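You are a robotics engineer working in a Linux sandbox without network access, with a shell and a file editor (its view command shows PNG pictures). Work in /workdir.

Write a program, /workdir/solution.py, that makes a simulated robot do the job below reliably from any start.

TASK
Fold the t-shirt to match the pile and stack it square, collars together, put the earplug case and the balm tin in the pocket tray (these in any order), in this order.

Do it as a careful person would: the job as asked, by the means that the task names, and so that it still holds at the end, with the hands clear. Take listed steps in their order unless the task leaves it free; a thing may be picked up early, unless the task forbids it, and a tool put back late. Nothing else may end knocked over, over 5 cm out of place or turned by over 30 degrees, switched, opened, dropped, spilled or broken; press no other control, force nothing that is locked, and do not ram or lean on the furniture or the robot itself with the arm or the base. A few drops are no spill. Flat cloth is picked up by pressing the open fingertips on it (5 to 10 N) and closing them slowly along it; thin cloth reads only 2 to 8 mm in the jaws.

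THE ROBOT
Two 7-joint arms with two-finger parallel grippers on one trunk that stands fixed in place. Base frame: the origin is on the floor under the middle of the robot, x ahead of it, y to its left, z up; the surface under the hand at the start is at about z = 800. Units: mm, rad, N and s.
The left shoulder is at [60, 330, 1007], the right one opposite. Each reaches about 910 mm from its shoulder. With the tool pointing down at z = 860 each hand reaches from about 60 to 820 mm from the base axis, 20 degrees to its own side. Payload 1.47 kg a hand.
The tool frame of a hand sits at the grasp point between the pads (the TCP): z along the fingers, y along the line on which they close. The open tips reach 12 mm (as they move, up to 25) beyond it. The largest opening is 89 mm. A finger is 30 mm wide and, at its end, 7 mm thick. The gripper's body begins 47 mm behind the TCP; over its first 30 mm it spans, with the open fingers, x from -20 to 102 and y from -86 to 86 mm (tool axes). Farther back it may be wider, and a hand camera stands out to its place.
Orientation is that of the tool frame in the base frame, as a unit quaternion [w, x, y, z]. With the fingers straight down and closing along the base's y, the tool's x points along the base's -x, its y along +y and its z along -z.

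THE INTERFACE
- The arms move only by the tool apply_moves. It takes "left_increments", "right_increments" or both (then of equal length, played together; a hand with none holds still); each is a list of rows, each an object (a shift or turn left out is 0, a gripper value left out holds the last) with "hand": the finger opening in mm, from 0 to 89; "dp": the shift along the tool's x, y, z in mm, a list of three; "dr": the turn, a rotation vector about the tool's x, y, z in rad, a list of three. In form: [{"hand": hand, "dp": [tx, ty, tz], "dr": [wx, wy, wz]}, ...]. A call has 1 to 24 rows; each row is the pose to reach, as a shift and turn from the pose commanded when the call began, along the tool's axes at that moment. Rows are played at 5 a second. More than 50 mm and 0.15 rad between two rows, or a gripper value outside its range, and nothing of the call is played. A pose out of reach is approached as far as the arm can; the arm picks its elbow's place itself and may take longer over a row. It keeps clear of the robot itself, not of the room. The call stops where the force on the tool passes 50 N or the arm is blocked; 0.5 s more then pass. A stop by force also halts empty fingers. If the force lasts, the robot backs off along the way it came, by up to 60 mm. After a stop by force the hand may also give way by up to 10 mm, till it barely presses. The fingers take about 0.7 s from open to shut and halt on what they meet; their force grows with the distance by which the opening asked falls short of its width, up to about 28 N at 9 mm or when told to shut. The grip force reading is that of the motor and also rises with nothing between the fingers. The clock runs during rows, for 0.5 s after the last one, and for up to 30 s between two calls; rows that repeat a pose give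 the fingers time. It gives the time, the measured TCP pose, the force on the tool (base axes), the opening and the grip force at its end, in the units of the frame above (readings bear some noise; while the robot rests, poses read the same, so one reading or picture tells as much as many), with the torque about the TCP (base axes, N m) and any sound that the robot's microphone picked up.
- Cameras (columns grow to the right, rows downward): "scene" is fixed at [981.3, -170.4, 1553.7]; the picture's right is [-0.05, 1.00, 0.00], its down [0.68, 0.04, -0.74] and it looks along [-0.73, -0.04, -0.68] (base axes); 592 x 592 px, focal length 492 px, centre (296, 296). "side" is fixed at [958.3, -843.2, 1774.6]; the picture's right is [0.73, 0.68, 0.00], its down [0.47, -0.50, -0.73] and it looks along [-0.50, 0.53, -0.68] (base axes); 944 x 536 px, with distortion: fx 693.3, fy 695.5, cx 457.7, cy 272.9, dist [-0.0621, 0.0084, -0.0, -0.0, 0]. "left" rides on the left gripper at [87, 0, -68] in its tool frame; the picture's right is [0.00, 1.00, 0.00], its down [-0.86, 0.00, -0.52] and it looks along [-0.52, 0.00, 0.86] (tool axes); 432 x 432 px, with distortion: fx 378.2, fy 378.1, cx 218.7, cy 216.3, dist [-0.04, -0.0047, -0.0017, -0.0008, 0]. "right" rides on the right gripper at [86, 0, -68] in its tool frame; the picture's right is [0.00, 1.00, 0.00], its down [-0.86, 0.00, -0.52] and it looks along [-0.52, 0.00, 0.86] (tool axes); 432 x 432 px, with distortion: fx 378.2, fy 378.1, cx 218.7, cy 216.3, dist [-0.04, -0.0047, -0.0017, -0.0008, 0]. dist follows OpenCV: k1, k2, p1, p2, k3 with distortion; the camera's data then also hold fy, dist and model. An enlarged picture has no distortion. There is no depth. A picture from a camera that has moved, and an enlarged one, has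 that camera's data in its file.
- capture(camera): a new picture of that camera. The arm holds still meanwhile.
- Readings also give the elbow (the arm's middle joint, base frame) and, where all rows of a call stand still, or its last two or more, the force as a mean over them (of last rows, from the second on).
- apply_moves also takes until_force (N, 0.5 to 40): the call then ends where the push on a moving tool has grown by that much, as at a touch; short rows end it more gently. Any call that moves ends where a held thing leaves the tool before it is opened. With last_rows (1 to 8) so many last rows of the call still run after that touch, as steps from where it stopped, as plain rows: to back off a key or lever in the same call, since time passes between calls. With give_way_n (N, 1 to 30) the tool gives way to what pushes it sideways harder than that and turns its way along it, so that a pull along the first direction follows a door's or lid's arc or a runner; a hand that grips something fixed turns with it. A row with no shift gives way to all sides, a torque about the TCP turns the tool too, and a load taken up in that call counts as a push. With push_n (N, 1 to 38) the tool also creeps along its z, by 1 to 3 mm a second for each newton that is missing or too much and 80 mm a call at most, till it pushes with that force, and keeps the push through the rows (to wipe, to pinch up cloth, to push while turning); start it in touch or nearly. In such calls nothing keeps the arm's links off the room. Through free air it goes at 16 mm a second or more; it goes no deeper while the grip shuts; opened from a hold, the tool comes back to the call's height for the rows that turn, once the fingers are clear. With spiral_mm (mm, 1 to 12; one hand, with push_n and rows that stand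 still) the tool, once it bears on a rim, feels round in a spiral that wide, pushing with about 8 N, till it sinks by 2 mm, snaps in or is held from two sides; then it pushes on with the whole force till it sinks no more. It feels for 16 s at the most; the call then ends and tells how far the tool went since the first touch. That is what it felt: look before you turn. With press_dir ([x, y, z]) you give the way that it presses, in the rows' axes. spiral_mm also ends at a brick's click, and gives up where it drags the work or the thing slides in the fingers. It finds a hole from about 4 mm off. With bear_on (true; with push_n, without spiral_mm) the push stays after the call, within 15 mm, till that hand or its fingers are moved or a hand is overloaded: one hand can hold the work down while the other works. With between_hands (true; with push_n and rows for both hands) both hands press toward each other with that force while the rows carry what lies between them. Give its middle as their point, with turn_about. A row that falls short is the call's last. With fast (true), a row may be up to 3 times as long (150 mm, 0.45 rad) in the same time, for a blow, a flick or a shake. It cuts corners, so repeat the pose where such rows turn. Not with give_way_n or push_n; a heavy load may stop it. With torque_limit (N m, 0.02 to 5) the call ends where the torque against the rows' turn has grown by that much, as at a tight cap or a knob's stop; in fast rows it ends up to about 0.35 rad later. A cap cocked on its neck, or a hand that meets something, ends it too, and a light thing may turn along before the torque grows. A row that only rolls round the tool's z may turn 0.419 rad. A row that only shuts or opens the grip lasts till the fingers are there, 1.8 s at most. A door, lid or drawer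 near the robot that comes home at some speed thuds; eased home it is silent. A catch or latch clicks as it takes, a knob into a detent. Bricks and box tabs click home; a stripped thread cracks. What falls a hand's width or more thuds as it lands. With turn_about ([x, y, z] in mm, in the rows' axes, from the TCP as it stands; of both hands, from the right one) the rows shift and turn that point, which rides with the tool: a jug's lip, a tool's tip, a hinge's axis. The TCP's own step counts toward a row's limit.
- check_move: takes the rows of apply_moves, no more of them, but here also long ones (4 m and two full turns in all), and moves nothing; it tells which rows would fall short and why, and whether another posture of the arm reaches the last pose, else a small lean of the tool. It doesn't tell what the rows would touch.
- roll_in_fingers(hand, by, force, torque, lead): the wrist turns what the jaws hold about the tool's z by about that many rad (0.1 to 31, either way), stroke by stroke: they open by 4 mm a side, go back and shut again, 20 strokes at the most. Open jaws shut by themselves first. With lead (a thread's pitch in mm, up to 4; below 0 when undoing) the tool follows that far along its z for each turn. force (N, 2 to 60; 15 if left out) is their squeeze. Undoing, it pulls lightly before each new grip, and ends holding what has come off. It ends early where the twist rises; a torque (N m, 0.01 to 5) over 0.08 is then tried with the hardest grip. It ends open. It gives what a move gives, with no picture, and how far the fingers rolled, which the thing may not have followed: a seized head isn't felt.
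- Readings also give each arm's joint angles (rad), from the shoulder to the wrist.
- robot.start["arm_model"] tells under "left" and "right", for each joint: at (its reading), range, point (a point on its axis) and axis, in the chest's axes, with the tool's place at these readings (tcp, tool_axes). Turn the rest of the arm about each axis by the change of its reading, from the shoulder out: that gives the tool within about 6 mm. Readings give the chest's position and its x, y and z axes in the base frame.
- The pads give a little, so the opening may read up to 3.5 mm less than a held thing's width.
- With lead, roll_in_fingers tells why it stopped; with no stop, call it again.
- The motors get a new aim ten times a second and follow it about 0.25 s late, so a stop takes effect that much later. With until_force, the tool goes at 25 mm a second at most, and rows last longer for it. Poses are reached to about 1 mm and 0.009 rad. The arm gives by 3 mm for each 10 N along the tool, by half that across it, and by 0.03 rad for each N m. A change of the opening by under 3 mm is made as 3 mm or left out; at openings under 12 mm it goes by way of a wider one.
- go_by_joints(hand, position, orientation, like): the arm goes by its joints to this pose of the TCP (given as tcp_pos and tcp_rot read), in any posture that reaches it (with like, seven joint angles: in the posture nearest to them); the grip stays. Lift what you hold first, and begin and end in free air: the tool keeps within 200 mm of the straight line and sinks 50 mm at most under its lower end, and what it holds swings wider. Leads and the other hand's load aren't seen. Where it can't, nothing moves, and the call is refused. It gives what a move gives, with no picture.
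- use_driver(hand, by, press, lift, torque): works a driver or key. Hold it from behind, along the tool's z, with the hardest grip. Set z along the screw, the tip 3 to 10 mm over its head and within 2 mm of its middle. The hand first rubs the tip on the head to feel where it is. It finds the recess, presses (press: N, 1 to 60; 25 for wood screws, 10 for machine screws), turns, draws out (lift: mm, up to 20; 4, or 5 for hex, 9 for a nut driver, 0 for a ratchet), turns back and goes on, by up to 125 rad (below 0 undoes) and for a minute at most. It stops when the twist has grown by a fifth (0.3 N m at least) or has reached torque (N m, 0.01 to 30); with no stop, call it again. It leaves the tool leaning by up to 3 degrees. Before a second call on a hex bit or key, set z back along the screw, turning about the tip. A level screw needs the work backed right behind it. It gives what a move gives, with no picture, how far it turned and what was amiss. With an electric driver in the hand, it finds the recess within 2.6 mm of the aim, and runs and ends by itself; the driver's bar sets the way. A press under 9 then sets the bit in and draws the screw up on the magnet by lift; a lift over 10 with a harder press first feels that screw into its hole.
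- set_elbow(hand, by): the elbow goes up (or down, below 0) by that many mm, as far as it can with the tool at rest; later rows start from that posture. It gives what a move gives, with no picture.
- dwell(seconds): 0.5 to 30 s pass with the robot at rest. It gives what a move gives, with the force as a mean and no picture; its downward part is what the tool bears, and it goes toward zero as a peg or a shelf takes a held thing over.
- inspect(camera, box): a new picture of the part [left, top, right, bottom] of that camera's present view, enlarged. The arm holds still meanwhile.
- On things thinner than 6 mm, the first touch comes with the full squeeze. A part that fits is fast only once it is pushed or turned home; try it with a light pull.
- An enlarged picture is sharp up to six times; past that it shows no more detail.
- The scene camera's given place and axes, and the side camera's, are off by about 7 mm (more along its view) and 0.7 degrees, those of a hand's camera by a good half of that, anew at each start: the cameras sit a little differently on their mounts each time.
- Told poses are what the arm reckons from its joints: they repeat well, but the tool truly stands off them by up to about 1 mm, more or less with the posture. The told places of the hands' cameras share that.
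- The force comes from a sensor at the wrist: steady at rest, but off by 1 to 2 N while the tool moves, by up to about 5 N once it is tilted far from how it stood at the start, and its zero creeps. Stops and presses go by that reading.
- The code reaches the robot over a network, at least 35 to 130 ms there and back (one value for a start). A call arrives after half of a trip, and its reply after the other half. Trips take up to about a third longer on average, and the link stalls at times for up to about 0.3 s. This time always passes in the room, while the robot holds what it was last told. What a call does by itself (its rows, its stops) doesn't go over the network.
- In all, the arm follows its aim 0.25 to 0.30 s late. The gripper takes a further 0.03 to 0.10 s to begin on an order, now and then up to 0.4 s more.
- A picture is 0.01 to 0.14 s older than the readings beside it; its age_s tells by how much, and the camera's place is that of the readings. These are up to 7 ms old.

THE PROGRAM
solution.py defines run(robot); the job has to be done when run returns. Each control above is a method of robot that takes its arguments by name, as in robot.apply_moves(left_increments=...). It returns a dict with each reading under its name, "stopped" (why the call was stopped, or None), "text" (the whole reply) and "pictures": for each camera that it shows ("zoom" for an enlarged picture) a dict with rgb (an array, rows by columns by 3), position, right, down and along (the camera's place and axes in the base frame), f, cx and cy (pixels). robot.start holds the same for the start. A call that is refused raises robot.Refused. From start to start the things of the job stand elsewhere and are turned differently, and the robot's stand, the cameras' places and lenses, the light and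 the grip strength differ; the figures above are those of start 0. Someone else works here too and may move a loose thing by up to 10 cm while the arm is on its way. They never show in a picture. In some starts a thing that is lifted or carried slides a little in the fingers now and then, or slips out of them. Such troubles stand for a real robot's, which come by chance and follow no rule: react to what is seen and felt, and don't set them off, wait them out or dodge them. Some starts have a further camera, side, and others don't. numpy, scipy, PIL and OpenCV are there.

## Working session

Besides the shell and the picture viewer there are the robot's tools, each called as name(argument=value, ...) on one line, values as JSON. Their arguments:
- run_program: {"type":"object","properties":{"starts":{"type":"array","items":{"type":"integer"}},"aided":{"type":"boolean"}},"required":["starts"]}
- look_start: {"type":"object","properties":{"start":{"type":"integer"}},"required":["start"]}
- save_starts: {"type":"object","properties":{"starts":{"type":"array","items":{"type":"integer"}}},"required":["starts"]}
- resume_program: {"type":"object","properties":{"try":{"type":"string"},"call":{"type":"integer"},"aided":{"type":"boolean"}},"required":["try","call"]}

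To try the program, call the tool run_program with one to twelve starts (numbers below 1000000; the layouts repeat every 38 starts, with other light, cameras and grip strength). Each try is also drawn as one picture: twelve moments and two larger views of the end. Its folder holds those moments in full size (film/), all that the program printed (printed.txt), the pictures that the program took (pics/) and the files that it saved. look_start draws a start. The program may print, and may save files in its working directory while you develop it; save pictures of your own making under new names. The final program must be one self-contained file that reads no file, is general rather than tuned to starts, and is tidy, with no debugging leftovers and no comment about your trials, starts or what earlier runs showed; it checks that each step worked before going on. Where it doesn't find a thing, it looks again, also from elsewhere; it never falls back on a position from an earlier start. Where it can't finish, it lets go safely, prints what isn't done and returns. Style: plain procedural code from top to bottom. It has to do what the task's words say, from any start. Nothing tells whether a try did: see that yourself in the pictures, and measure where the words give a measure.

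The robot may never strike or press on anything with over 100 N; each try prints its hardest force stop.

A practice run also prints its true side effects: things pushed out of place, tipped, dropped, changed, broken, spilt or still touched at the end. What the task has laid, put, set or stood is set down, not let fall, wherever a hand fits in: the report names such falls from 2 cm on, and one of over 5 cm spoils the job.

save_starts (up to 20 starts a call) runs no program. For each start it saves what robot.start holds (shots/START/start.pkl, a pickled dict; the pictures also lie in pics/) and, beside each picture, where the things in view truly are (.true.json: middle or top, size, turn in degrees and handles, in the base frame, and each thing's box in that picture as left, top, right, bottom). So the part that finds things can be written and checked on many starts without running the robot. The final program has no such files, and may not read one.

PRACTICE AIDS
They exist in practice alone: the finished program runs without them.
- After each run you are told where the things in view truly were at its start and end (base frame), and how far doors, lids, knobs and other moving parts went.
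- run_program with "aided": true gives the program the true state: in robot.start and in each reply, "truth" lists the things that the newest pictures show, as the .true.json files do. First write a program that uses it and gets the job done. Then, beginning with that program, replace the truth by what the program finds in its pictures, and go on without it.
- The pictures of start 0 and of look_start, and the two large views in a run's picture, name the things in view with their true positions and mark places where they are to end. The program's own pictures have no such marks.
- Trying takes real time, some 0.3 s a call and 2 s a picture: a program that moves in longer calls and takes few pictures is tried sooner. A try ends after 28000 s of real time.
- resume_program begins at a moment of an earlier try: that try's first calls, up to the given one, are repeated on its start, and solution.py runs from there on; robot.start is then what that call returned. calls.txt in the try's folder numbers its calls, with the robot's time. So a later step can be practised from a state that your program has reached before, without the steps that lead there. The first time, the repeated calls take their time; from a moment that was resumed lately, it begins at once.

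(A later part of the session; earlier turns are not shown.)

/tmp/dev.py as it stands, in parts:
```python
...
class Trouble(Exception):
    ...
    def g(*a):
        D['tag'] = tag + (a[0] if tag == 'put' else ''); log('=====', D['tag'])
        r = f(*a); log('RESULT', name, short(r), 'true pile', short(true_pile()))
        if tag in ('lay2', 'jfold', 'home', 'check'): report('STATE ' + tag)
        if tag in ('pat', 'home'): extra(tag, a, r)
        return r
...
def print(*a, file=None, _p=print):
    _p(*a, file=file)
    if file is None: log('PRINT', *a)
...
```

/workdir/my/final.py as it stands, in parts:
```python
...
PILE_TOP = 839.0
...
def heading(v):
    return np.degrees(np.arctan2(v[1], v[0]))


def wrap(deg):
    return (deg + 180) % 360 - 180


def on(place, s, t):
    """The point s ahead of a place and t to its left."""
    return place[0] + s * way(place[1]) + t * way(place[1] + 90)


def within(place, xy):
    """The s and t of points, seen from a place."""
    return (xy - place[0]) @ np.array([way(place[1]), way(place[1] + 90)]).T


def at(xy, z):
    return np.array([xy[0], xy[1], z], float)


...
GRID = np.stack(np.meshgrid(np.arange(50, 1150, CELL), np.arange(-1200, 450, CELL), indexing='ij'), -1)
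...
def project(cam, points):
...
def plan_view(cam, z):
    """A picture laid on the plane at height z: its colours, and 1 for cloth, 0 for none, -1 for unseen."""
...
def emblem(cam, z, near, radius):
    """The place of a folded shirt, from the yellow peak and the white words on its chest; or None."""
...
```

View /workdir/my/v.png

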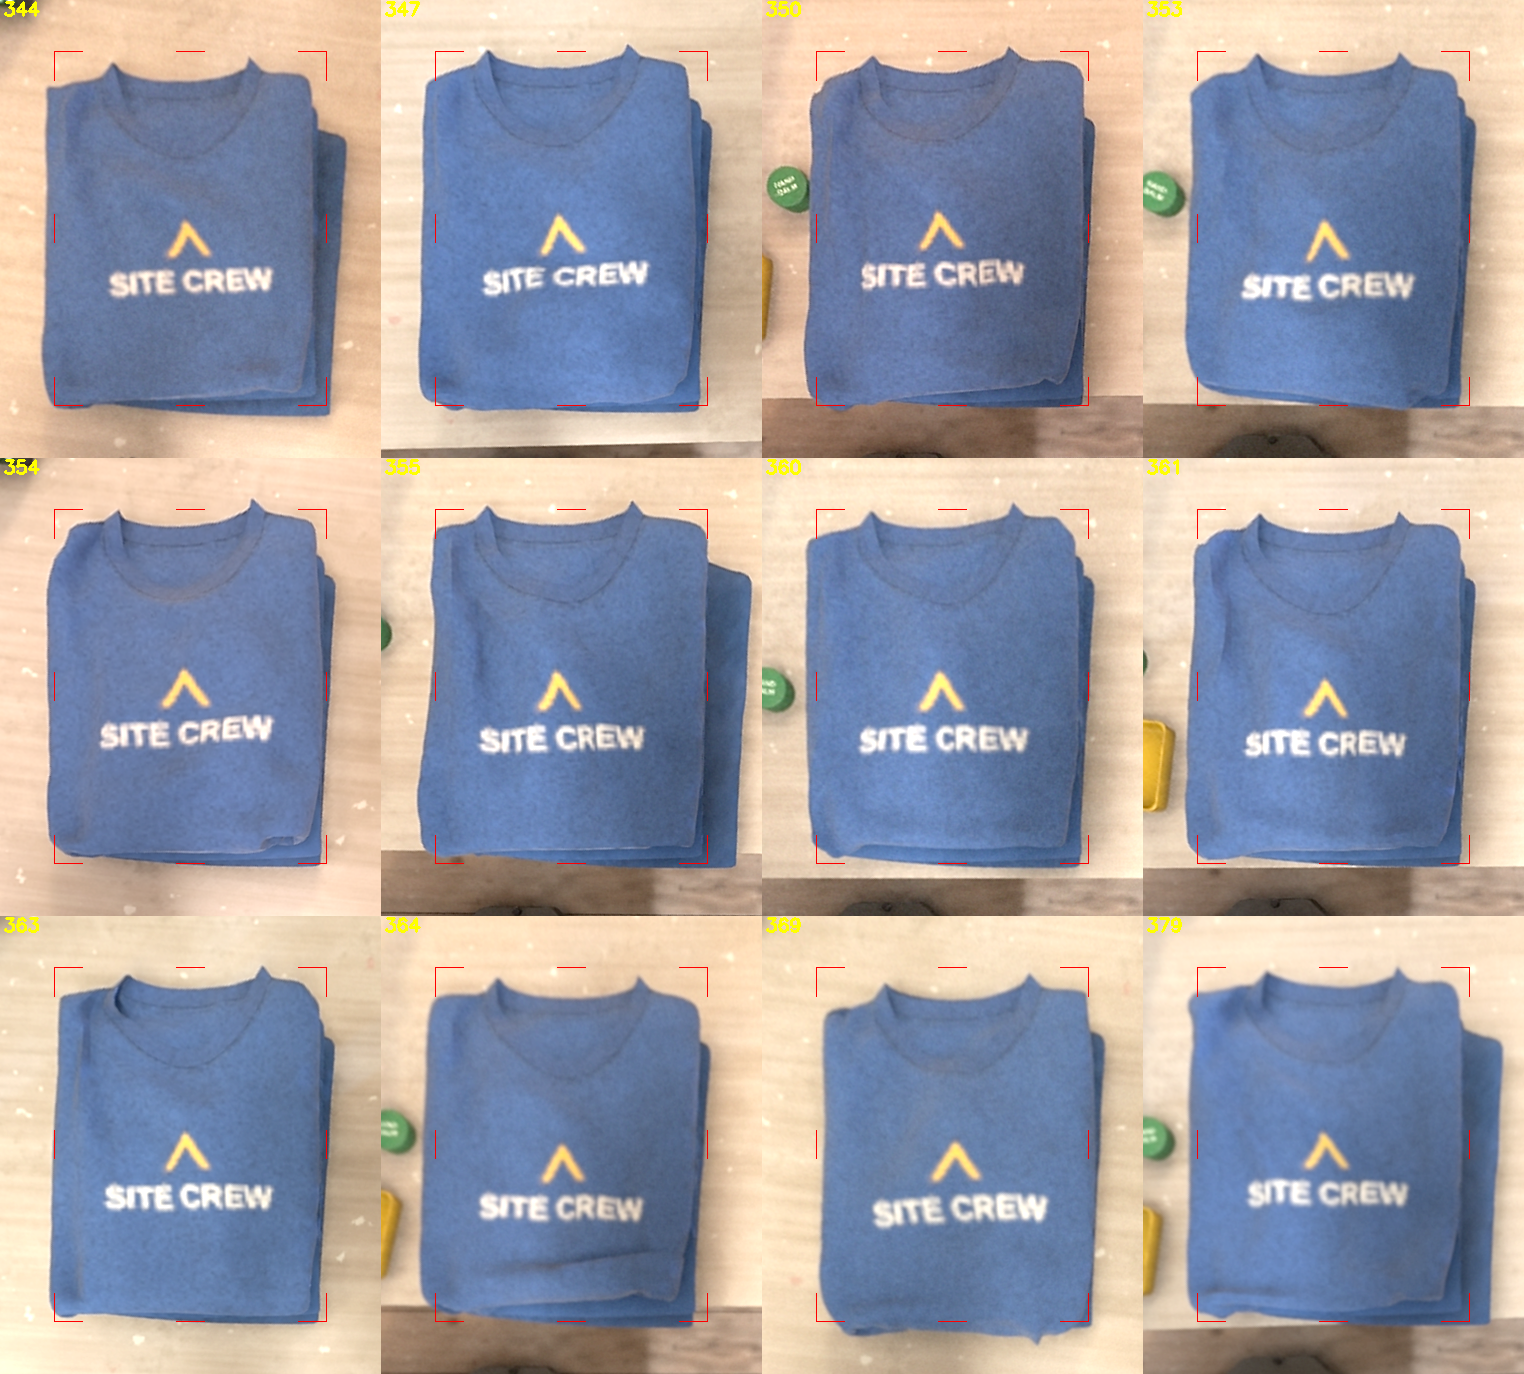

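```bash
cd /workdir; grep -E "RESULT|STATE|PRINT|stopped" runs/035_start369/log.txt | cut -c1-230; echo; sed -n '/===== lay2/,/RESULT side_folds/p' runs/035_start369/log.txt | cut -c1-150; for r in runs/035_start*; do echo -n "${r: -3} "; grep "RESULT place_pile" $r/log.txt | cut -d' ' -f5- | tr '\n' ' '; grep "RESULT side_folds" $r/log.txt | cut -d' ' -f5-; done
```

```text
[78 40.5] RESULT survey ([ 445. -668.] 7.5) true pile ([ 442. -667.] 7.0)
[200 50.4]     l[ 330.  480. 1150.] F[-0.  0.  0.] g88.7 r[ 415. -328.  929.] F[0. 0. 0.] g88.7 N 0 0 stopped in row 3 (right hand): the held thing left the tool; the commanded pose is now the measured one
[215 54.3] RESULT fetch ([ 484. -315.] 6.9) true pile ([ 481. -315.] 6.0)
[421 67.7] RESULT take_heap None true pile ([ 481. -315.] 6.0)
[593 77.2]     l[ 497. -251.  917.] F[ 0. -0. -1.] g88.7 r[ 431. -540. 1349.] F[-0. -1. -1.] g7.6 N 0 12 stopped in row 3 (left hand): the held thing left the tool; the commanded pose is now the measured one
[647 79.9] RESULT place_pile ([ 505. -295.] 8.1) true pile ([ 516. -278.] 7.0)
[882 94.1] RESULT first_cuff None true pile ([ 516. -278.] 7.0)
[1220 112.7] RESULT second_cuff None true pile ([ 516. -278.] 7.0)
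[1424 121.9]     l[ 323.  -30. 1348.] F[ 1. -4. -1.] g2.9 r[ 427. -759. 1350.] F[-2.  1. -2.] g4.3 N 28 27 stopped in row 10 (right hand): the force on the tool changed by as much as was asked; the commanded pose now lies on the r
[1571 132.5] RESULT lay_by_cuffs ([ 591. -364.] 8.1) true pile ([ 516. -278.] 7.0)
[1582 138.7] RESULT measure_flat ([ 429. -149.] [ 485. -621.]) true pile None
[2120 166.1]     l[ 628. -111. 1253.] F[ 1. -2. -1.] g3.6 r[ 692. -561. 1252.] F[-1.  0.  0.] g4.3 N 28 28 stopped in row 8 (left hand): the force on the tool changed by as much as was asked; the commanded pose now lies on the row
[2279 181.0] RESULT cross_fold (([ 497. -373.] 6.2) -163.9) true pile None
[3036 220.2] RESULT side_folds ([ 511. -289.] 9.4) true pile ([ 516. -278.] 7.0)
[3036 220.2] STATE jfold top_z 884.0 corners [ 146. -139.] [128. 128.] [-195.  116.] [-191. -121.] neck [150.  -5.] lower slab [  1. -11.] -3.0
[3097 228.0]     l[ 400.  160. 1081.] F[ 0.  0. -0.] g88.7 r[ 401. -420.  860.] F[-0. -0.  4.] g89.3 N 0 1 stopped in row 12 (right hand): the force on the tool changed by as much as was asked; the commanded pose now lies on the r
[3123 229.4] RESULT pat None true pile ([ 516. -278.] 7.0)
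[3140 236.8] RESULT is_square True true pile None
[3421 274.3] RESULT push_home None true pile ([ 475. -666.] 3.0)
[3421 274.3] STATE home top_z 882.0 corners [ 143. -148.] [125. 121.] [-199.  110.] [-197. -128.] neck [148. -15.] lower slab [2. 1.] -1.0
[3459 293.8]     l[316.  97. 831.] F[0. 0. 1.] g45.2 r[ 400. -521. 1149.] F[ 0. -1.  0.] g88.7 N 27 0 stopped in row 9 (left hand): the force on the tool changed by as much as was asked; the commanded pose now lies on the row's li
[3468 298.1] RESULT put_away None true pile ([ 475. -666.] 3.0)
[3494 310.5]     l[304. 153. 831.] F[0. 0. 0.] g36.0 r[ 400. -521. 1149.] F[ 0. -1.  0.] g88.7 N 24 0 stopped in row 9 (left hand): the force on the tool changed by as much as was asked; the commanded pose now lies on the row's li
[3503 314.7] RESULT put_away None true pile ([ 475. -666.] 3.0)
[3503 314.7] PRINT All done.

[1582 138.7] ===== lay2
[1587 141.7]     l[ 382.  300. 1121.] F[ 0.  0. -0.] g88.7 r[ 461. -688. 1081.] F[ 0.  0. -0.] g88.7 N 0 0 
[1590 143.4]     l[ 433.  -44. 1079.] F[-0. -0. -0.] g88.7 r[ 460. -688. 1081.] F[ 0. -0. -0.] g88.7 N 0 0 
[1595 146.2]     l[ 434. -175.  889.] F[ 0. -0. -0.] g59.9 r[ 482. -587.  845.] F[-0. -0.  0.] g59.9 N 0 0 
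[1613 147.3]     l[ 433. -175.  867.] F[-0.  0. -0.] g59.9 r[ 482. -588.  824.] F[ 0. -1.  1.] g59.9 N 0 0 
[1634 148.1]     l[ 433. -175.  865.] F[0. 0. 2.] g59.9 r[ 482. -588.  824.] F[-1. -0.  5.] g60.5 N 1 2 
[1655 148.8]     l[ 433. -175.  865.] F[-0.  1.  4.] g59.9 r[ 483. -588.  823.] F[-1.  0.  6.] g60.5 N 0 1 
[1741 150.8]     l[ 434. -176.  868.] F[-1. -0.  7.] g5.6 r[ 483. -588.  827.] F[ 2. -1.  6.] g5.6 N 6 6 
[1929 157.5]     l[ 433. -176.  869.] F[ 0. -0.  1.] g5.2 r[ 483. -587.  828.] F[ 0. -0.  1.] g5.6 N 4 6 
[1951 158.7]     l[ 433. -176.  869.] F[-0.  0.  0.] g4.0 r[ 483. -587.  828.] F[ 0. -0.  1.] g4.3 N 28 28 
[2064 163.4]     l[ 630. -134. 1254.] F[ 1.  0. -1.] g3.6 r[ 688. -538. 1253.] F[-0. -1.  0.] g4.3 N 28 27 
[2120 166.1]     l[ 628. -111. 1253.] F[ 1. -2. -1.] g3.6 r[ 692. -561. 1252.] F[-1.  0.  0.] g4.3 N 28 28 stopped in row 8 (left hand): the force on 
[2232 170.9]     l[ 302. -166.  869.] F[1. 0. 0.] g3.6 r[ 362. -599.  870.] F[ 0. -0. -0.] g4.3 N 28 28 
[2266 173.4]     l[ 281. -151.  957.] F[0. 0. 0.] g45.2 r[ 344. -602.  960.] F[ 0. -1. -1.] g44.5 N 0 0 
[2270 176.8]     l[ 400.  160. 1080.] F[ 0.  0. -0.] g88.7 r[ 579. -386. 1152.] F[-0. -1. -0.] g44.5 N 0 0 
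[2276 179.8]     l[ 400.  160. 1080.] F[ 0.  0. -0.] g88.7 r[ 482. -338. 1230.] F[-1. -2. -0.] g44.5 N 0 0 
[2277 181.0]     l[ 400.  160. 1080.] F[ 0.  0. -0.] g88.7 r[ 430. -295. 1317.] F[-0. -1.  0.] g88.7 N 0 0 
[2279 181.0] RESULT cross_fold (([ 497. -373.] 6.2) -163.9) true pile None
[2279 181.0] ===== jfold
[2282 182.9]     l[ 400.  160. 1080.] F[ 0.  0. -0.] g88.7 r[ 577. -332. 1080.] F[-0. -0.  0.] g88.7 N 0 0 
[2286 186.7]     l[ 341.  -94. 1080.] F[0. 0. 0.] g88.7 r[ 577. -333. 1080.] F[ 0. -0.  0.] g88.7 N 0 0 
[2290 188.7]     l[ 337. -234.  887.] F[ 0.  1. -0.] g66.1 r[ 597. -232.  881.] F[ 0. -1. -0.] g79.9 N 0 0 
[2310 189.8]     l[ 338. -234.  865.] F[0. 0. 0.] g66.1 r[ 598. -232.  860.] F[ 1. -0.  2.] g79.9 N 0 0 
[2335 190.6]     l[ 338. -234.  864.] F[1. 0. 2.] g66.1 r[ 598. -232.  859.] F[-0. -1.  5.] g80.5 N 1 1 
[2364 191.4]     l[ 338. -234.  863.] F[1. 1. 4.] g66.4 r[ 598. -232.  859.] F[-1. -1.  7.] g80.8 N 1 2 
[2462 193.9]     l[ 336. -236.  868.] F[ 1. -0.  6.] g7.2 r[ 598. -232.  868.] F[-1. -1. 10.] g5.6 N 14 18 
[2627 200.2]     l[ 341. -101. 1364.] F[ 1. -0. -1.] g6.5 r[ 604. -150. 1348.] F[-2.  0. -5.] g5.2 N 13 16 
[2649 200.9]     l[ 341. -100. 1369.] F[ 1. -0. -1.] g6.5 r[ 605. -151. 1353.] F[-3.  0. -5.] g5.2 N 13 17 
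[2815 206.6]     l[ 388. -448. 1138.] F[ 1. -0. -1.] g6.5 r[ 646. -489. 1134.] F[-1. -0. -3.] g4.9 N 13 28 
[2848 207.5]     l[ 389. -451. 1135.] F[ 1. -0. -1.] g6.5 r[ 646. -492. 1131.] F[-1.  0. -3.] g4.9 N 14 28 
[2986 212.1]     l[ 344. -174.  879.] F[ 0. -1. -0.] g6.5 r[ 606. -161.  881.] F[ 0. -1.  0.] g4.9 N 13 28 
[3020 213.9]     l[ 330. -137.  959.] F[ 0. -0. -0.] g35.3 r[ 605. -156.  975.] F[ 0. -0.  0.] g34.7 N 0 0 
[3028 216.9]     l[ 400.  160. 1081.] F[-0.  0.  0.] g88.7 r[ 578. -379. 1149.] F[ 0. -1.  0.] g34.7 N 0 0 
[3031 218.7]     l[ 400.  159. 1081.] F[ 0.  0. -0.] g88.7 r[ 480. -332. 1230.] F[ 0. -1.  0.] g34.7 N 0 0 
[3034 220.2]     l[ 400.  160. 1081.] F[ 0.  0. -0.] g88.7 r[ 431. -288. 1176.] F[-0. -2.  0.] g88.7 N 0 0 
[3036 220.2] RESULT side_folds ([ 511. -289.] 9.4) true pile ([ 516. -278.] 7.0)
344 ([ 512. -305.] 8.8) true pile ([ 517. -305.] 8.0) ([ 525. -303.] 9.9) true pile ([ 517. -305.] 8.0)
347 ([ 536. -315.] -0.8) true pile ([ 535. -316.] -1.0) ([ 548. -310.] 1.4) true pile ([ 535. -316.] -1.0)
350 ([ 534. -355.] -0.0) true pile ([ 536. -354.] 0.0) ([ 549. -344.] 3.0) true pile ([ 535. -354.] 0.0)
353 ([ 497. -360.] -0.3) true pile ([ 496. -359.] 0.0) ([ 496. -356.] 1.2) true pile ([ 496. -359.] 0.0)
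354 ([ 525. -300.] 7.3) true pile ([ 523. -299.] 7.0) ([ 534. -292.] 9.9) true pile ([ 523. -299.] 7.0)
355 ([ 534. -353.] -0.2) true pile ([ 533. -352.] 0.0) ([ 542. -343.] 1.5) true pile ([ 533. -352.] 0.0)
360 ([ 510. -369.] 0.1) true pile ([ 510. -370.] 0.0) ([ 520. -366.] 1.5) true pile ([ 510. -370.] 0.0)
361 ([ 499. -358.] -0.3) true pile ([ 499. -357.] -1.0) ([ 505. -353.] 1.2) true pile ([ 499. -357.] 0.0)
363 ([ 537. -311.] 2.9) true pile ([ 537. -309.] 3.0) ([ 545. -307.] 4.3) true pile ([ 537. -309.] 3.0)
364 ([ 524. -344.] -0.6) true pile ([ 524. -344.] -1.0) ([ 524. -342.] -1.1) true pile ([ 528. -344.] 0.0)
369 ([ 505. -295.] 8.1) true pile ([ 516. -278.] 7.0) ([ 511. -289.] 9.4) true pile ([ 516. -278.] 7.0)
379 ([ 501. -363.] -2.2) true pile ([ 500. -362.] -2.0) ([ 510. -356.] -1.4) true pile ([ 500. -362.] -2.0)
```

```bash
cd /workdir; for r in runs/035_start*; do echo "${r: -3}: $(grep -oE ' g[0-9]\.[0-9] .*N [0-9]+ [0-9]+' $r/log.txt | grep -oE 'N [0-9]+ [0-9]+' | uniq | tr -d 'N' | tr '\n' ',' | cut -c1-210)"; done; sed -n '/===== jfold/,/RESULT side_folds/p' runs/035_start364/log.txt | cut -c1-150
```

```text
344:  0 15, 0 14, 0 13, 0 14, 1 14, 2 14, 0 13, 0 14, 2 14, 26 14, 26 13, 27 0, 26 0, 26 1, 26 6, 26 26, 5 6, 5 26, 26 26, 21 20, 20 19, 20 20,
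347:  0 15, 0 14, 0 15, 0 14, 2 15, 7 14, 28 15, 27 14, 28 0, 28 1, 28 9, 28 28, 29 28, 28 28, 17 7, 17 6, 18 28, 28 28, 19 6, 19 24, 18 24, 17 24, 18 24, 18 23,
350:  0 17, 0 16, 1 16, 0 16, 1 15, 1 16, 0 16, 0 17, 0 16, 14 16, 28 17, 28 16, 28 0, 28 12, 28 28, 4 7, 26 8, 26 28, 25 28, 16 5, 28 28,
353:  0 7, 0 14, 1 14, 0 14, 0 15, 0 14, 2 14, 7 14, 28 14, 28 13, 28 0, 28 1, 28 13, 28 28, 5 5, 5 3, 29 28, 28 28, 28 19, 28 18, 27 18, 28 18,
354:  0 25, 0 24, 2 24, 0 24, 0 25, 5 25, 5 24, 28 25, 28 24, 28 25, 27 0, 28 0, 28 1, 28 9, 28 28, 7 6, 6 6, 27 28, 28 28, 28 27, 27 27, 16 6, 28 20, 29 19, 28 19,
355:  0 26, 0 25, 1 25, 0 25, 0 26, 0 25, 2 25, 1 25, 0 25, 10 25, 28 25, 28 24, 28 0, 28 1, 28 27, 27 28, 28 28, 7 5, 7 4, 28 27, 14 16, 28 13, 28 14, 28 13,
360:  0 16, 0 15, 0 16, 0 15, 1 15, 0 14, 0 15, 5 15, 28 15, 28 0, 28 12, 28 28, 28 4, 27 22, 28 22, 16 20, 28 18, 28 17,
361:  0 16, 0 15, 1 15, 0 15, 28 16, 28 15, 28 0, 28 12, 28 28, 26 23, 28 22, 24 19, 28 18, 28 17, 28 18, 28 17,
363:  0 13, 0 12, 1 12, 0 12, 0 11, 0 12, 6 12, 23 12, 23 11, 23 0, 23 5, 23 4, 23 23, 22 22, 5 11, 4 23, 23 23, 16 20, 23 19, 23 20, 23 19, 22 19, 23 19,
364:  0 22, 0 21, 0 22, 1 21, 1 22, 0 22, 0 21, 0 22, 8 21, 3 21, 28 21, 27 0, 29 0, 28 0, 28 1, 28 11, 28 28, 28 29, 28 27, 28 28, 28 7, 28 6, 28 27, 28 28, 27 19, 28 16, 28 15, 28 16,
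369:  0 14, 0 12, 1 12, 3 13, 0 12, 0 13, 0 12, 0 13, 0 11, 0 12, 2 12, 28 12, 27 11, 28 12, 27 0, 28 0, 28 1, 28 28, 28 27, 28 28, 6 6, 4 6, 28 28, 28 27, 28 28, 14 18, 13 16, 13 17, 13 28, 14 28, 13 28,
379:  0 22, 0 21, 0 22, 0 21, 1 21, 0 22, 0 21, 0 22, 0 21, 0 22, 0 21, 0 22, 28 22, 28 21, 27 0, 28 0, 28 7, 28 28, 5 5, 5 4, 28 28, 13 16, 28 14, 28 15, 28 14,
[2515 195.1] ===== jfold
[2519 198.1]     l[ 399.  160. 1081.] F[ 0.  0. -0.] g88.7 r[ 602. -378. 1080.] F[-0. -0.  0.] g88.7 N 0 0 
[2526 201.2]     l[ 368. -106. 1080.] F[-0.  0.  0.] g88.7 r[ 602. -378. 1080.] F[ 0.  0. -0.] g88.7 N 0 0 
[2536 203.9]     l[ 364. -247.  888.] F[-0.  0.  0.] g66.0 r[ 623. -278.  882.] F[-0. -0. -0.] g79.9 N 0 0 
[2576 205.8]     l[ 365. -247.  866.] F[-0. -0.  0.] g66.0 r[ 623. -279.  860.] F[ 0. -0.  2.] g79.9 N 0 0 
[2598 206.7]     l[ 365. -247.  864.] F[ 0. -0.  2.] g66.0 r[ 624. -279.  859.] F[-1. -1.  5.] g80.2 N 0 1 
[2626 207.6]     l[ 365. -247.  863.] F[-0.  0.  4.] g66.3 r[ 624. -278.  859.] F[-1. -2.  7.] g80.9 N 1 2 
[2740 210.3]     l[ 364. -248.  869.] F[-0.  1.  8.] g5.1 r[ 624. -278.  869.] F[-0. -2.  8.] g8.2 N 27 19 
[2915 215.8]     l[ 396. -125. 1362.] F[ 1. -0. -1.] g4.8 r[ 649. -216. 1347.] F[-1.  0. -0.] g6.8 N 28 16 
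[2931 216.9]     l[ 396. -125. 1368.] F[ 1. -0. -2.] g4.8 r[ 649. -216. 1352.] F[-1.  0. -0.] g6.8 N 28 15 
[3058 223.2]     l[ 390. -476. 1132.] F[ 1.  0. -1.] g4.8 r[ 638. -559. 1133.] F[-1.  0. -0.] g6.8 N 28 16 
[3075 224.1]     l[ 390. -477. 1130.] F[ 1. -0. -1.] g4.8 r[ 638. -560. 1131.] F[-1.  0. -0.] g6.8 N 28 16 
[3206 229.2]     l[ 387. -201.  880.] F[ 0. -0.  0.] g4.8 r[ 648. -226.  883.] F[ 0. -1.  0.] g6.8 N 28 16 
[3250 231.9]     l[ 378. -160.  959.] F[-0.  0. -0.] g34.7 r[ 649. -222.  974.] F[ 0. -0.  0.] g34.7 N 0 0 
[3255 234.9]     l[ 400.  160. 1080.] F[-0. -0. -0.] g88.7 r[ 584. -438. 1150.] F[0. 0. 0.] g34.7 N 0 0 
[3260 237.7]     l[ 400.  160. 1080.] F[-0. -0. -0.] g88.7 r[ 494. -377. 1230.] F[-0. -0. -0.] g34.7 N 0 0 
[3262 238.7]     l[ 400.  160. 1080.] F[-0. -0. -0.] g88.7 r[ 450. -336. 1176.] F[ 0. -0. -0.] g88.4 N 0 0 
[3263 238.7] RESULT side_folds ([ 524. -342.] -1.1) true pile ([ 528. -344.] 0.0)
```

```bash
cd /workdir; cat > my/t17.py <<'E'
import sys,glob,pickle,re
exec(open('/workdir/my/final.py').read())
np.set_printoptions(precision=1,suppress=True,linewidth=200)
for run in sys.argv[1:]:
    fl=sorted(glob.glob(run+'/p*_left.pkl')); fr=sorted(glob.glob(run+'/p*_right.pkl'))
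    a,b=[pickle.load(open(f,'rb')) for f in (fl[0],fl[-1])]; c,d=[pickle.load(open(f,'rb')) for f in (fr[0],fr[-1])]
    out=[]
    for f in sorted(glob.glob(run+'/p*_place_left.pkl')):
        cam=pickle.load(open(f,'rb')); t=sorted([(x['centre'][2],x['centre'][:2],x['yaw']) for x in cam['truth'] if 'folded' in x['name']])[-1]
        e=emblem(cam,PILE_TOP,np.array(t[1]),220)
        out.append((e[0]-t[1], round(float(wrap(e[1]-t[2]-90)),1), project(cam,at(t[1],839)), cam['position']) if e else None)
    print(run[-3:],'skewL',np.array([b['cx']-a['cx'],b['cy']-a['cy']]),'skewR',np.array([d['cx']-c['cx'],d['cy']-c['cy']]),len(glob.glob(run+'/p*_survey_left.pkl')),*out)
E
python3 my/t17.py runs/035_start* runs/028_start*; python3 - <<'E'
import glob,pickle,cv2,numpy as np
r='/workdir/runs/035_start369/'
fs=sorted(glob.glob(r+'p*_survey_left.pkl'))+sorted(glob.glob(r+'p*_place_left.pkl'))
ims=[pickle.load(open(f,'rb'))['rgb'][...,::-1] for f in fs]
print(fs)
while len(ims)%3: ims.append(np.zeros_like(ims[0]))
cv2.imwrite('/workdir/my/v.png',np.vstack([np.hstack(ims[i:i+3]) for i in range(0,len(ims),3)]))
E
```

```text
344 skewL [ 1.4 -1.4] skewR [ 4.1 -1.9] 4 (array([-5. , -0.5]), 0.8, array([201.7, 188. ]), array([ 485.7, -292.9, 1221.9]))
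347 skewL [-1. -4.] skewR [ 6.1 -1.4] 4
350 skewL [-2.6  4.6] skewR [-0.4 -0.3] 4 (array([-1.7, -1.6]), 0.1, array([191.7, 199.1]), array([ 489.1, -324.1, 1213.2])) (array([-1.9, -1.3]), 0.0, array([194.3, 187.4]), array([ 488.2, -324.5, 1215.5]))
353 skewL [ 0.9 -2.1] skewR [2.9 4.1] 4 (array([ 0.6, -0.7]), -0.3, array([197.7, 194.3]), array([ 459.3, -339.5, 1219.4]))
354 skewL [-1.7  3.1] skewR [-3.2  1.2] 4 (array([ 1.6, -1.2]), 0.3, array([196.3, 189.3]), array([ 490.1, -288.7, 1219.1]))
355 skewL [4.  1.8] skewR [ 0.2 -1.1] 4 (array([ 1.4, -1.6]), 0.5, array([201.3, 202.3]), array([ 486.1, -321.1, 1220.6])) (array([ 1. , -1.2]), -0.2, array([202.3, 183.8]), array([ 486.2, -321.7, 1220.6]))
360 skewL [ 0.1 -0.4] skewR [ 7.9 -1.2] 4 (array([-0.9,  0.4]), 0.0, array([191.7, 194.1]), array([ 462.3, -336.2, 1219. ])) (array([0.4, 0.6]), 0.1, array([196.8, 179.7]), array([ 461.7, -334.8, 1221.8]))
361 skewL [0.3 3.9] skewR [ 5.4 -1.7] 4 (array([-0.4, -0.7]), 0.7, array([196.4, 198. ]), array([ 460.9, -337.5, 1218.6]))
363 skewL [ 3.  -2.6] skewR [-4.1 -3.6] 4 (array([ 0.5, -2.2]), -0.1, array([199.2, 186.6]), array([ 504.5, -300.6, 1221.1]))
364 skewL [ 5.2 -1.6] skewR [ 6.6 -0.3] 4 (array([0.4, 0.4]), 0.4, array([201.9, 192.5]), array([ 485.1, -324.9, 1219.1]))
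369 skewL [0.9 4.4] skewR [1.7 4.3] 4 (array([-10.8, -17. ]), 1.1, array([205.1, 191. ]), array([ 486.1, -264.3, 1219.8]))
379 skewL [1.8 3.1] skewR [0.3 0.4] 4 (array([ 0.9, -1.2]), -0.2, array([199.6, 195.2]), array([ 460.7, -337.3, 1218.7]))
306 skewL [-5.3  2. ] skewR [-4.8 -3.4] 4 (array([ 0.3, -1.1]), 0.4, array([189.1, 192.7]), array([ 488.6, -290.7, 1219.6]))
309 skewL [1.3 4.9] skewR [-0.  -3.3] 4
311 skewL [-2.4  1.3] skewR [3.4 0.2] 4 (array([-0.6, -0.8]), 0.8, array([192.1, 195.3]), array([ 503. , -305.7, 1217.9]))
312 skewL [-3.5 -2.6] skewR [4.3 3.2] 4 (array([0.9, 0.5]), 0.2, array([189.3, 187.9]), array([ 482.9, -325.9, 1220.4]))
314 skewL [4.5 0.1] skewR [-1.7  3.3] 4 (array([-0.4,  1.3]), -0.1, array([201.3, 193.8]), array([ 452.7, -357.5, 1219.3]))
315 skewL [ 4.4 -0.3] skewR [ 3.5 -1.1] 4 (array([ 1.3, -0.8]), 0.4, array([198.9, 194.7]), array([ 464. , -332.4, 1219.7])) (array([0.4, 0.1]), 0.3, array([201., 182.]), array([ 462.4, -332.6, 1219.9]))
316 skewL [ 2.7 -6.9] skewR [4.4 2.1] 4 (array([ 1.6, -1.4]), 0.9, array([197.9, 187.5]), array([ 487.8, -291.6, 1220.8]))
322 skewL [6.5 2.3] skewR [ 0.3 -2. ] 4 (array([-0.4,  0.1]), -0.3, array([203. , 194.8]), array([ 463.1, -335.9, 1218.9]))
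325 skewL [ 3.4 -1. ] skewR [ 2.  -0.6] 4 (array([ 1.1, -0.8]), 0.4, array([203.5, 185.9]), array([ 503.8, -303.3, 1219.3]))
327 skewL [ 4.1 -1.4] skewR [ 0.6 -4.8] 4 (array([ 0.3, -1.6]), 0.2, array([198.6, 187.5]), array([ 490.1, -289.8, 1220.5]))
331 skewL [1.8 3.6] skewR [ 3.3 -0.4] 4 (array([-0.6, -2.1]), 0.2, array([204.1, 191.4]), array([ 487.7, -267.7, 1221.1]))
336 skewL [-2.1 -0.4] skewR [0.8 1.7] 4 (array([-0.4, -1. ]), 0.1, array([198.6, 194.2]), array([ 485.6, -331.6, 1219.1]))
['/workdir/runs/035_start369/p01_survey_left.pkl', '/workdir/runs/035_start369/p02_survey_left.pkl', '/workdir/runs/035_start369/p03_survey_left.pkl', '/workdir/runs/035_start369/p04_survey_left.pkl', '/workdir/runs/035_start369/p11_place_left.pkl']
```

View /workdir/my/v.png

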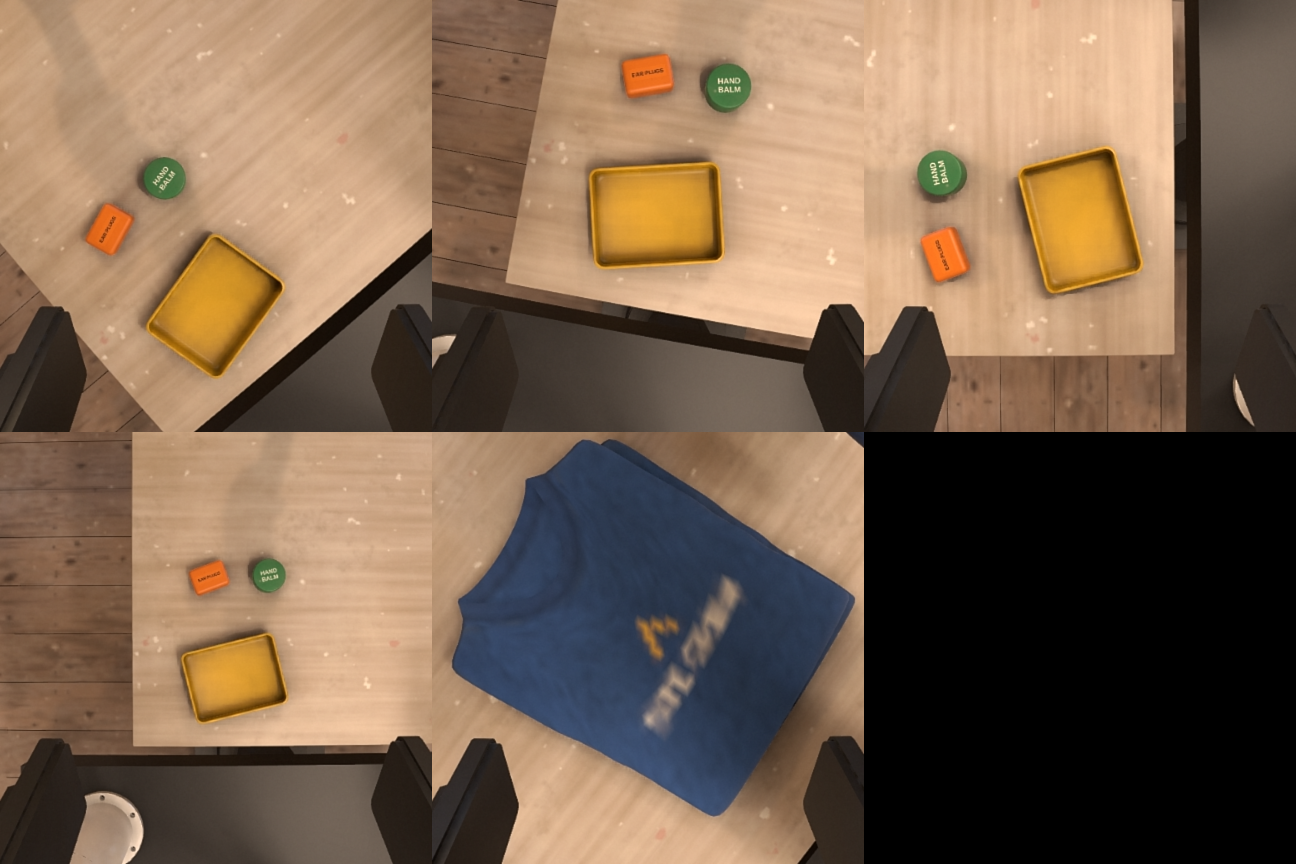

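```bash
cd /workdir; cat > my/t18.py <<'E'
import sys,glob,pickle,re
exec(open('/workdir/my/final.py').read())
np.set_printoptions(precision=2,suppress=True,linewidth=200)
data=[]
for run in sorted(glob.glob('runs/02[1-8]_start*')+glob.glob('runs/035_start*')):
    fs=sorted(glob.glob(run+'/p*_survey_right.pkl'))[-1:]+sorted(glob.glob(run+'/p*_fetch_right.pkl'))[-1:]+sorted(glob.glob(run+'/p*_place_left.pkl'))[-1:]+sorted(glob.glob(run+'/p*_lay2_right.pkl'))[:1]+sorted(glob.glob(run+'/p*_jfold_right.pkl'))[:1]+sorted(glob.glob(run+'/p*_home_right.pkl'))[-1:]
    if not glob.glob(run+'/p*_survey_right.pkl'): continue
    for f in fs:
        cam=pickle.load(open(f,'rb')); tag=f.split('_')[-2]
        t=sorted([(x['centre'][2],x['centre'][:2],x['yaw']) for x in cam['truth'] or [] if 'folded' in x['name']])
        z=dict(lay2=843,jfold=853,home=853).get(tag,839)
        near=np.array(t[-1][1]) if t else cam['position'][:2]+[40,0]
        rgb,cloth=plan_view(cam,z)
        inside=cv2.erode((cloth==1).astype(np.uint8),np.ones((9,9),np.uint8))>0
        inside&=np.linalg.norm(GRID-near,axis=-1)<220
        data.append(dict(f=f,tag=tag,rgb=rgb[inside].astype(np.float32),xy=GRID[inside].astype(np.float32),true=(np.array(t[-1][1]),wrap(t[-1][2]+90)) if t and z==839 and t[-1][0]>822 else None))
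pickle.dump(data,open('/tmp/emb.pkl','wb')); print(len(data))
E
time python3 my/t18.py; cat > my/t19.py <<'E'
import pickle
exec(open('/workdir/my/final.py').read())
np.set_printoptions(precision=2,suppress=True,linewidth=200)
data=pickle.load(open('/tmp/emb.pkl','rb'))
def fin(peak,words):
    if len(peak)<25 or len(words)<100: return None
    up=np.linalg.eigh(np.cov(words.T))[1][:,0]; a=heading(up*np.sign(up@(peak.mean(0)-words.mean(0))))+0.5
    return on((peak.mean(0),a),21,-1.5),a,within((words.mean(0),a),peak.mean(0)),len(peak),len(words)
def old(d):
    r,_,b=d['rgb'].T; pr=r>1.6*np.median(r)+20
    return fin(d['xy'][pr&(b<.72*r)],d['xy'][pr&(b>.85*r)])
def new(d,lo=0.35,hi=0.65):
    r,_,b=d['rgb'].T; pr=r>1.6*np.median(r)+20
    if pr.sum()<125: return None
    q=((b-np.median(b))/np.maximum(r-np.median(r),1))[pr]; y,w=np.percentile(q,[5,60]); d['yw']=(y,w)
    return fin(d['xy'][pr][q<y+lo*(w-y)],d['xy'][pr][q>y+hi*(w-y)])
if __name__=='__main__':
  for name,F in (('old',old),('new',new)):
    E=[];G=[]
    for d in data:
        if not len(d['rgb']): continue
        e=F(d)
        if e is None: print(name,'none',d['f']); continue
        if d['true']: E.append((*within(d['true'],e[0]),wrap(e[1]-d['true'][1]),d['f']))
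        G.append((*e[2],e[3],e[4],d['tag'],d['f']))
    A=np.array([x[:3] for x in E]); print(name,len(A),A.mean(0),A.std(0),np.abs(A).max(0))
    for x in sorted(E,key=lambda x:-np.hypot(*x[:2]))[:5]: print('   ',np.array(x[:3]),x[3])
    for tag in ('survey','fetch','place','lay2','jfold','home'):
        B=np.array([g[:4] for g in G if g[4]==tag]); print('  ',tag,B.mean(0),B.std(0),B.min(0),B.max(0))
  Y=np.array([d['yw'] for d in data if 'yw' in d]); print(Y.min(0),Y.max(0),(Y[:,1]-Y[:,0]).min())
  for tag in ('lay2','jfold','home'):
    Dd=np.array([(*within(old(d)[:2],new(d)[0]),new(d)[1]-old(d)[1]) for d in data if d['tag']==tag and len(d['rgb']) and old(d) and new(d)]); print(tag,Dd.mean(0),Dd.std(0),np.abs(Dd).max(0))
E
python3 my/t19.py
```

```text
425
old 212 [ 0.64 -0.89  0.31] [1.53 1.43 0.46] [12.8  15.57  1.55]
    [-12.8  -15.57   1.06] runs/035_start369/p11_place_left.pkl
    [-4.97  0.24  0.77] runs/035_start344/p11_place_left.pkl
    [ 2.09 -4.06 -0.28] runs/035_start355/p08_survey_right.pkl
    [ 4.43 -0.37 -0.13] runs/028_start336/p09_fetch_right.pkl
    [ 1.93 -3.59  0.48] runs/023_start265/p08_survey_right.pkl
   survey [ 42.04   2.33 150.18 995.01] [ 0.55  1.98 12.77 74.02] [ 41.08  -3.88 109.   694.  ] [  43.59    5.57  181.   1087.  ]
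   fetch [ 41.8    8.66 150.19 932.53] [ 0.6   3.31 13.56 93.73] [ 40.78   1.   109.   577.  ] [  43.25   16.11  180.   1063.  ]
   place [ 42.15   3.03 160.41 762.01] [  1.94   9.58  19.1  199.21] [ 29.43 -45.3  123.   271.  ] [  44.41   12.99  266.   1068.  ]
   lay2 [ 43.15   0.82 160.87 836.9 ] [ 0.55  2.44  9.8  78.05] [ 41.86  -5.25 138.   488.  ] [ 44.6    7.94 186.   945.  ]
   jfold [ 44.66  12.6  158.85 735.65] [  1.06   7.23  13.47 126.06] [ 41.65   2.04 126.   318.  ] [ 47.45  32.63 206.   903.  ]
   home [ 44.17   2.91 159.15 824.62] [ 1.01  3.19 11.45 94.5 ] [ 41.14  -4.   134.   423.  ] [ 46.83  13.68 193.   979.  ]
new 212 [ 0.35 -1.03  0.47] [1.26 1.42 0.44] [4.56 5.75 1.79]
    [-4.56  5.75  1.15] runs/035_start363/p09_fetch_right.pkl
    [-1.78  5.46  0.64] runs/035_start344/p09_fetch_right.pkl
    [-0.78  5.44  0.28] runs/028_start325/p09_fetch_right.pkl
    [ 1.6  -4.78 -0.35] runs/035_start355/p08_survey_right.pkl
    [-2.86  4.11  1.37] runs/021_start182/p09_fetch_right.pkl
   survey [ 43.51   2.51 223.53 966.5 ] [ 0.55  1.98  6.69 32.85] [ 42.02  -0.03 209.   892.  ] [  44.91    9.87  243.   1036.  ]
   fetch [ 43.26  17.04 217.01 824.97] [ 0.9   8.99 12.01 86.94] [ 39.35   3.11 186.   658.  ] [  44.7    32.22  240.   1012.  ]
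   place [ 43.27   8.74 196.5  806.9 ] [ 0.59  6.78 18.45 58.51] [ 41.36  -4.31 158.   698.  ] [ 44.6   19.59 227.   937.  ]
   lay2 [ 43.35   1.29 204.73 832.44] [ 0.48  3.33  6.86 31.71] [ 42.02  -4.83 187.   747.  ] [ 44.43  14.4  225.   900.  ]
   jfold [ 44.61  15.21 183.83 734.96] [ 1.16  6.81 15.19 67.73] [ 41.63   2.71 142.   557.  ] [ 46.99  33.53 226.   875.  ]
   home [ 44.4    3.3  194.69 835.44] [ 0.99  3.24 12.92 39.78] [ 41.04  -3.78 165.   765.  ] [ 46.56  10.7  236.   958.  ]
[-0.43  0.25] [-0.06  0.61] 0.5598670095205307
lay2 [-0.63  0.16 -0.02] [0.31 0.38 0.08] [1.5  2.   0.26]
jfold [-0.5   0.33 -0.06] [0.71 0.96 0.22] [3.49 4.6  0.65]
home [-0.51  0.01  0.01] [0.34 0.31 0.14] [1.15 0.84 0.4 ]
real	0m16.822s
user	0m12.287s
sys	0m4.792s
```

```bash
cd /workdir; python3 - <<'E'
s=open('my/t19.py').read()
a=s.index("def new("); b=s.index("if __name__")
s=s[:a]+'''def new(d):
    r,_,b=d['rgb'].T; pr=r>1.6*np.median(r)+20
    if pr.sum()<125: return None
    ink=d['xy'][pr]; q=(b/np.maximum(r,1))[pr]; d['yw']=np.percentile(q,[5,60])
    top=np.median(ink[q<=np.percentile(q,6)],axis=0)
    for _ in range(3):
        near=np.linalg.norm(ink-top,axis=1)<29
        top=ink[near].mean(0)
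    return fin(ink[near],ink[~near])
'''+s[b:]
open('my/t19.py','w').write(s)
E
python3 my/t19.py | sed -n '13,$p'
```

```text
new 212 [ 0.3  -1.7   0.36] [1.15 1.01 0.39] [3.53 4.85 1.71]
    [ 1.52 -4.85 -0.35] runs/035_start355/p08_survey_right.pkl
    [ 1.48 -4.3   0.41] runs/023_start265/p08_survey_right.pkl
    [ 1.26 -4.23  0.4 ] runs/021_start154/p08_survey_right.pkl
    [-0.72 -4.31  0.48] runs/021_start182/p08_survey_right.pkl
    [ 1.51 -3.74  0.5 ] runs/023_start258/p08_survey_right.pkl
   survey [ 43.16   1.88 229.71 971.49] [ 0.51  1.06  8.09 30.  ] [ 41.52  -0.16 213.   907.  ] [  44.28    4.58  248.   1036.  ]
   fetch [ 43.3    7.12 230.69 919.62] [ 0.47  2.27  9.61 40.54] [ 41.98   3.07 202.   811.  ] [  44.28   12.03  248.   1016.  ]
   place [ 43.17   5.16 203.28 848.65] [ 0.63  3.77 25.28 89.5 ] [ 40.47  -3.78 158.   698.  ] [  44.48   10.28  249.   1012.  ]
   lay2 [ 43.25   0.53 207.2  839.83] [ 0.46  2.17  8.82 30.84] [ 41.87  -5.56 187.   757.  ] [ 44.19   5.52 240.   901.  ]
   jfold [ 44.51   8.37 187.73 789.79] [ 0.99  3.24 14.06 45.24] [ 41.28   1.61 148.   704.  ] [ 47.09  19.03 223.   892.  ]
   home [ 44.13   2.74 198.73 840.27] [ 0.98  2.63 13.03 37.93] [ 40.87  -3.74 171.   768.  ] [ 46.54   8.85 233.   963.  ]
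[0.32 0.82] [0.59 1.2 ] 0.4313987970352172
lay2 [-0.73 -0.09  0.01] [0.23 0.21 0.07] [1.3  0.49 0.25]
jfold [-0.6  -0.54  0.03] [0.24 0.52 0.16] [1.29 1.49 0.62]
home [-0.76 -0.21  0.01] [0.28 0.43 0.13] [1.21 1.13 0.38]
```

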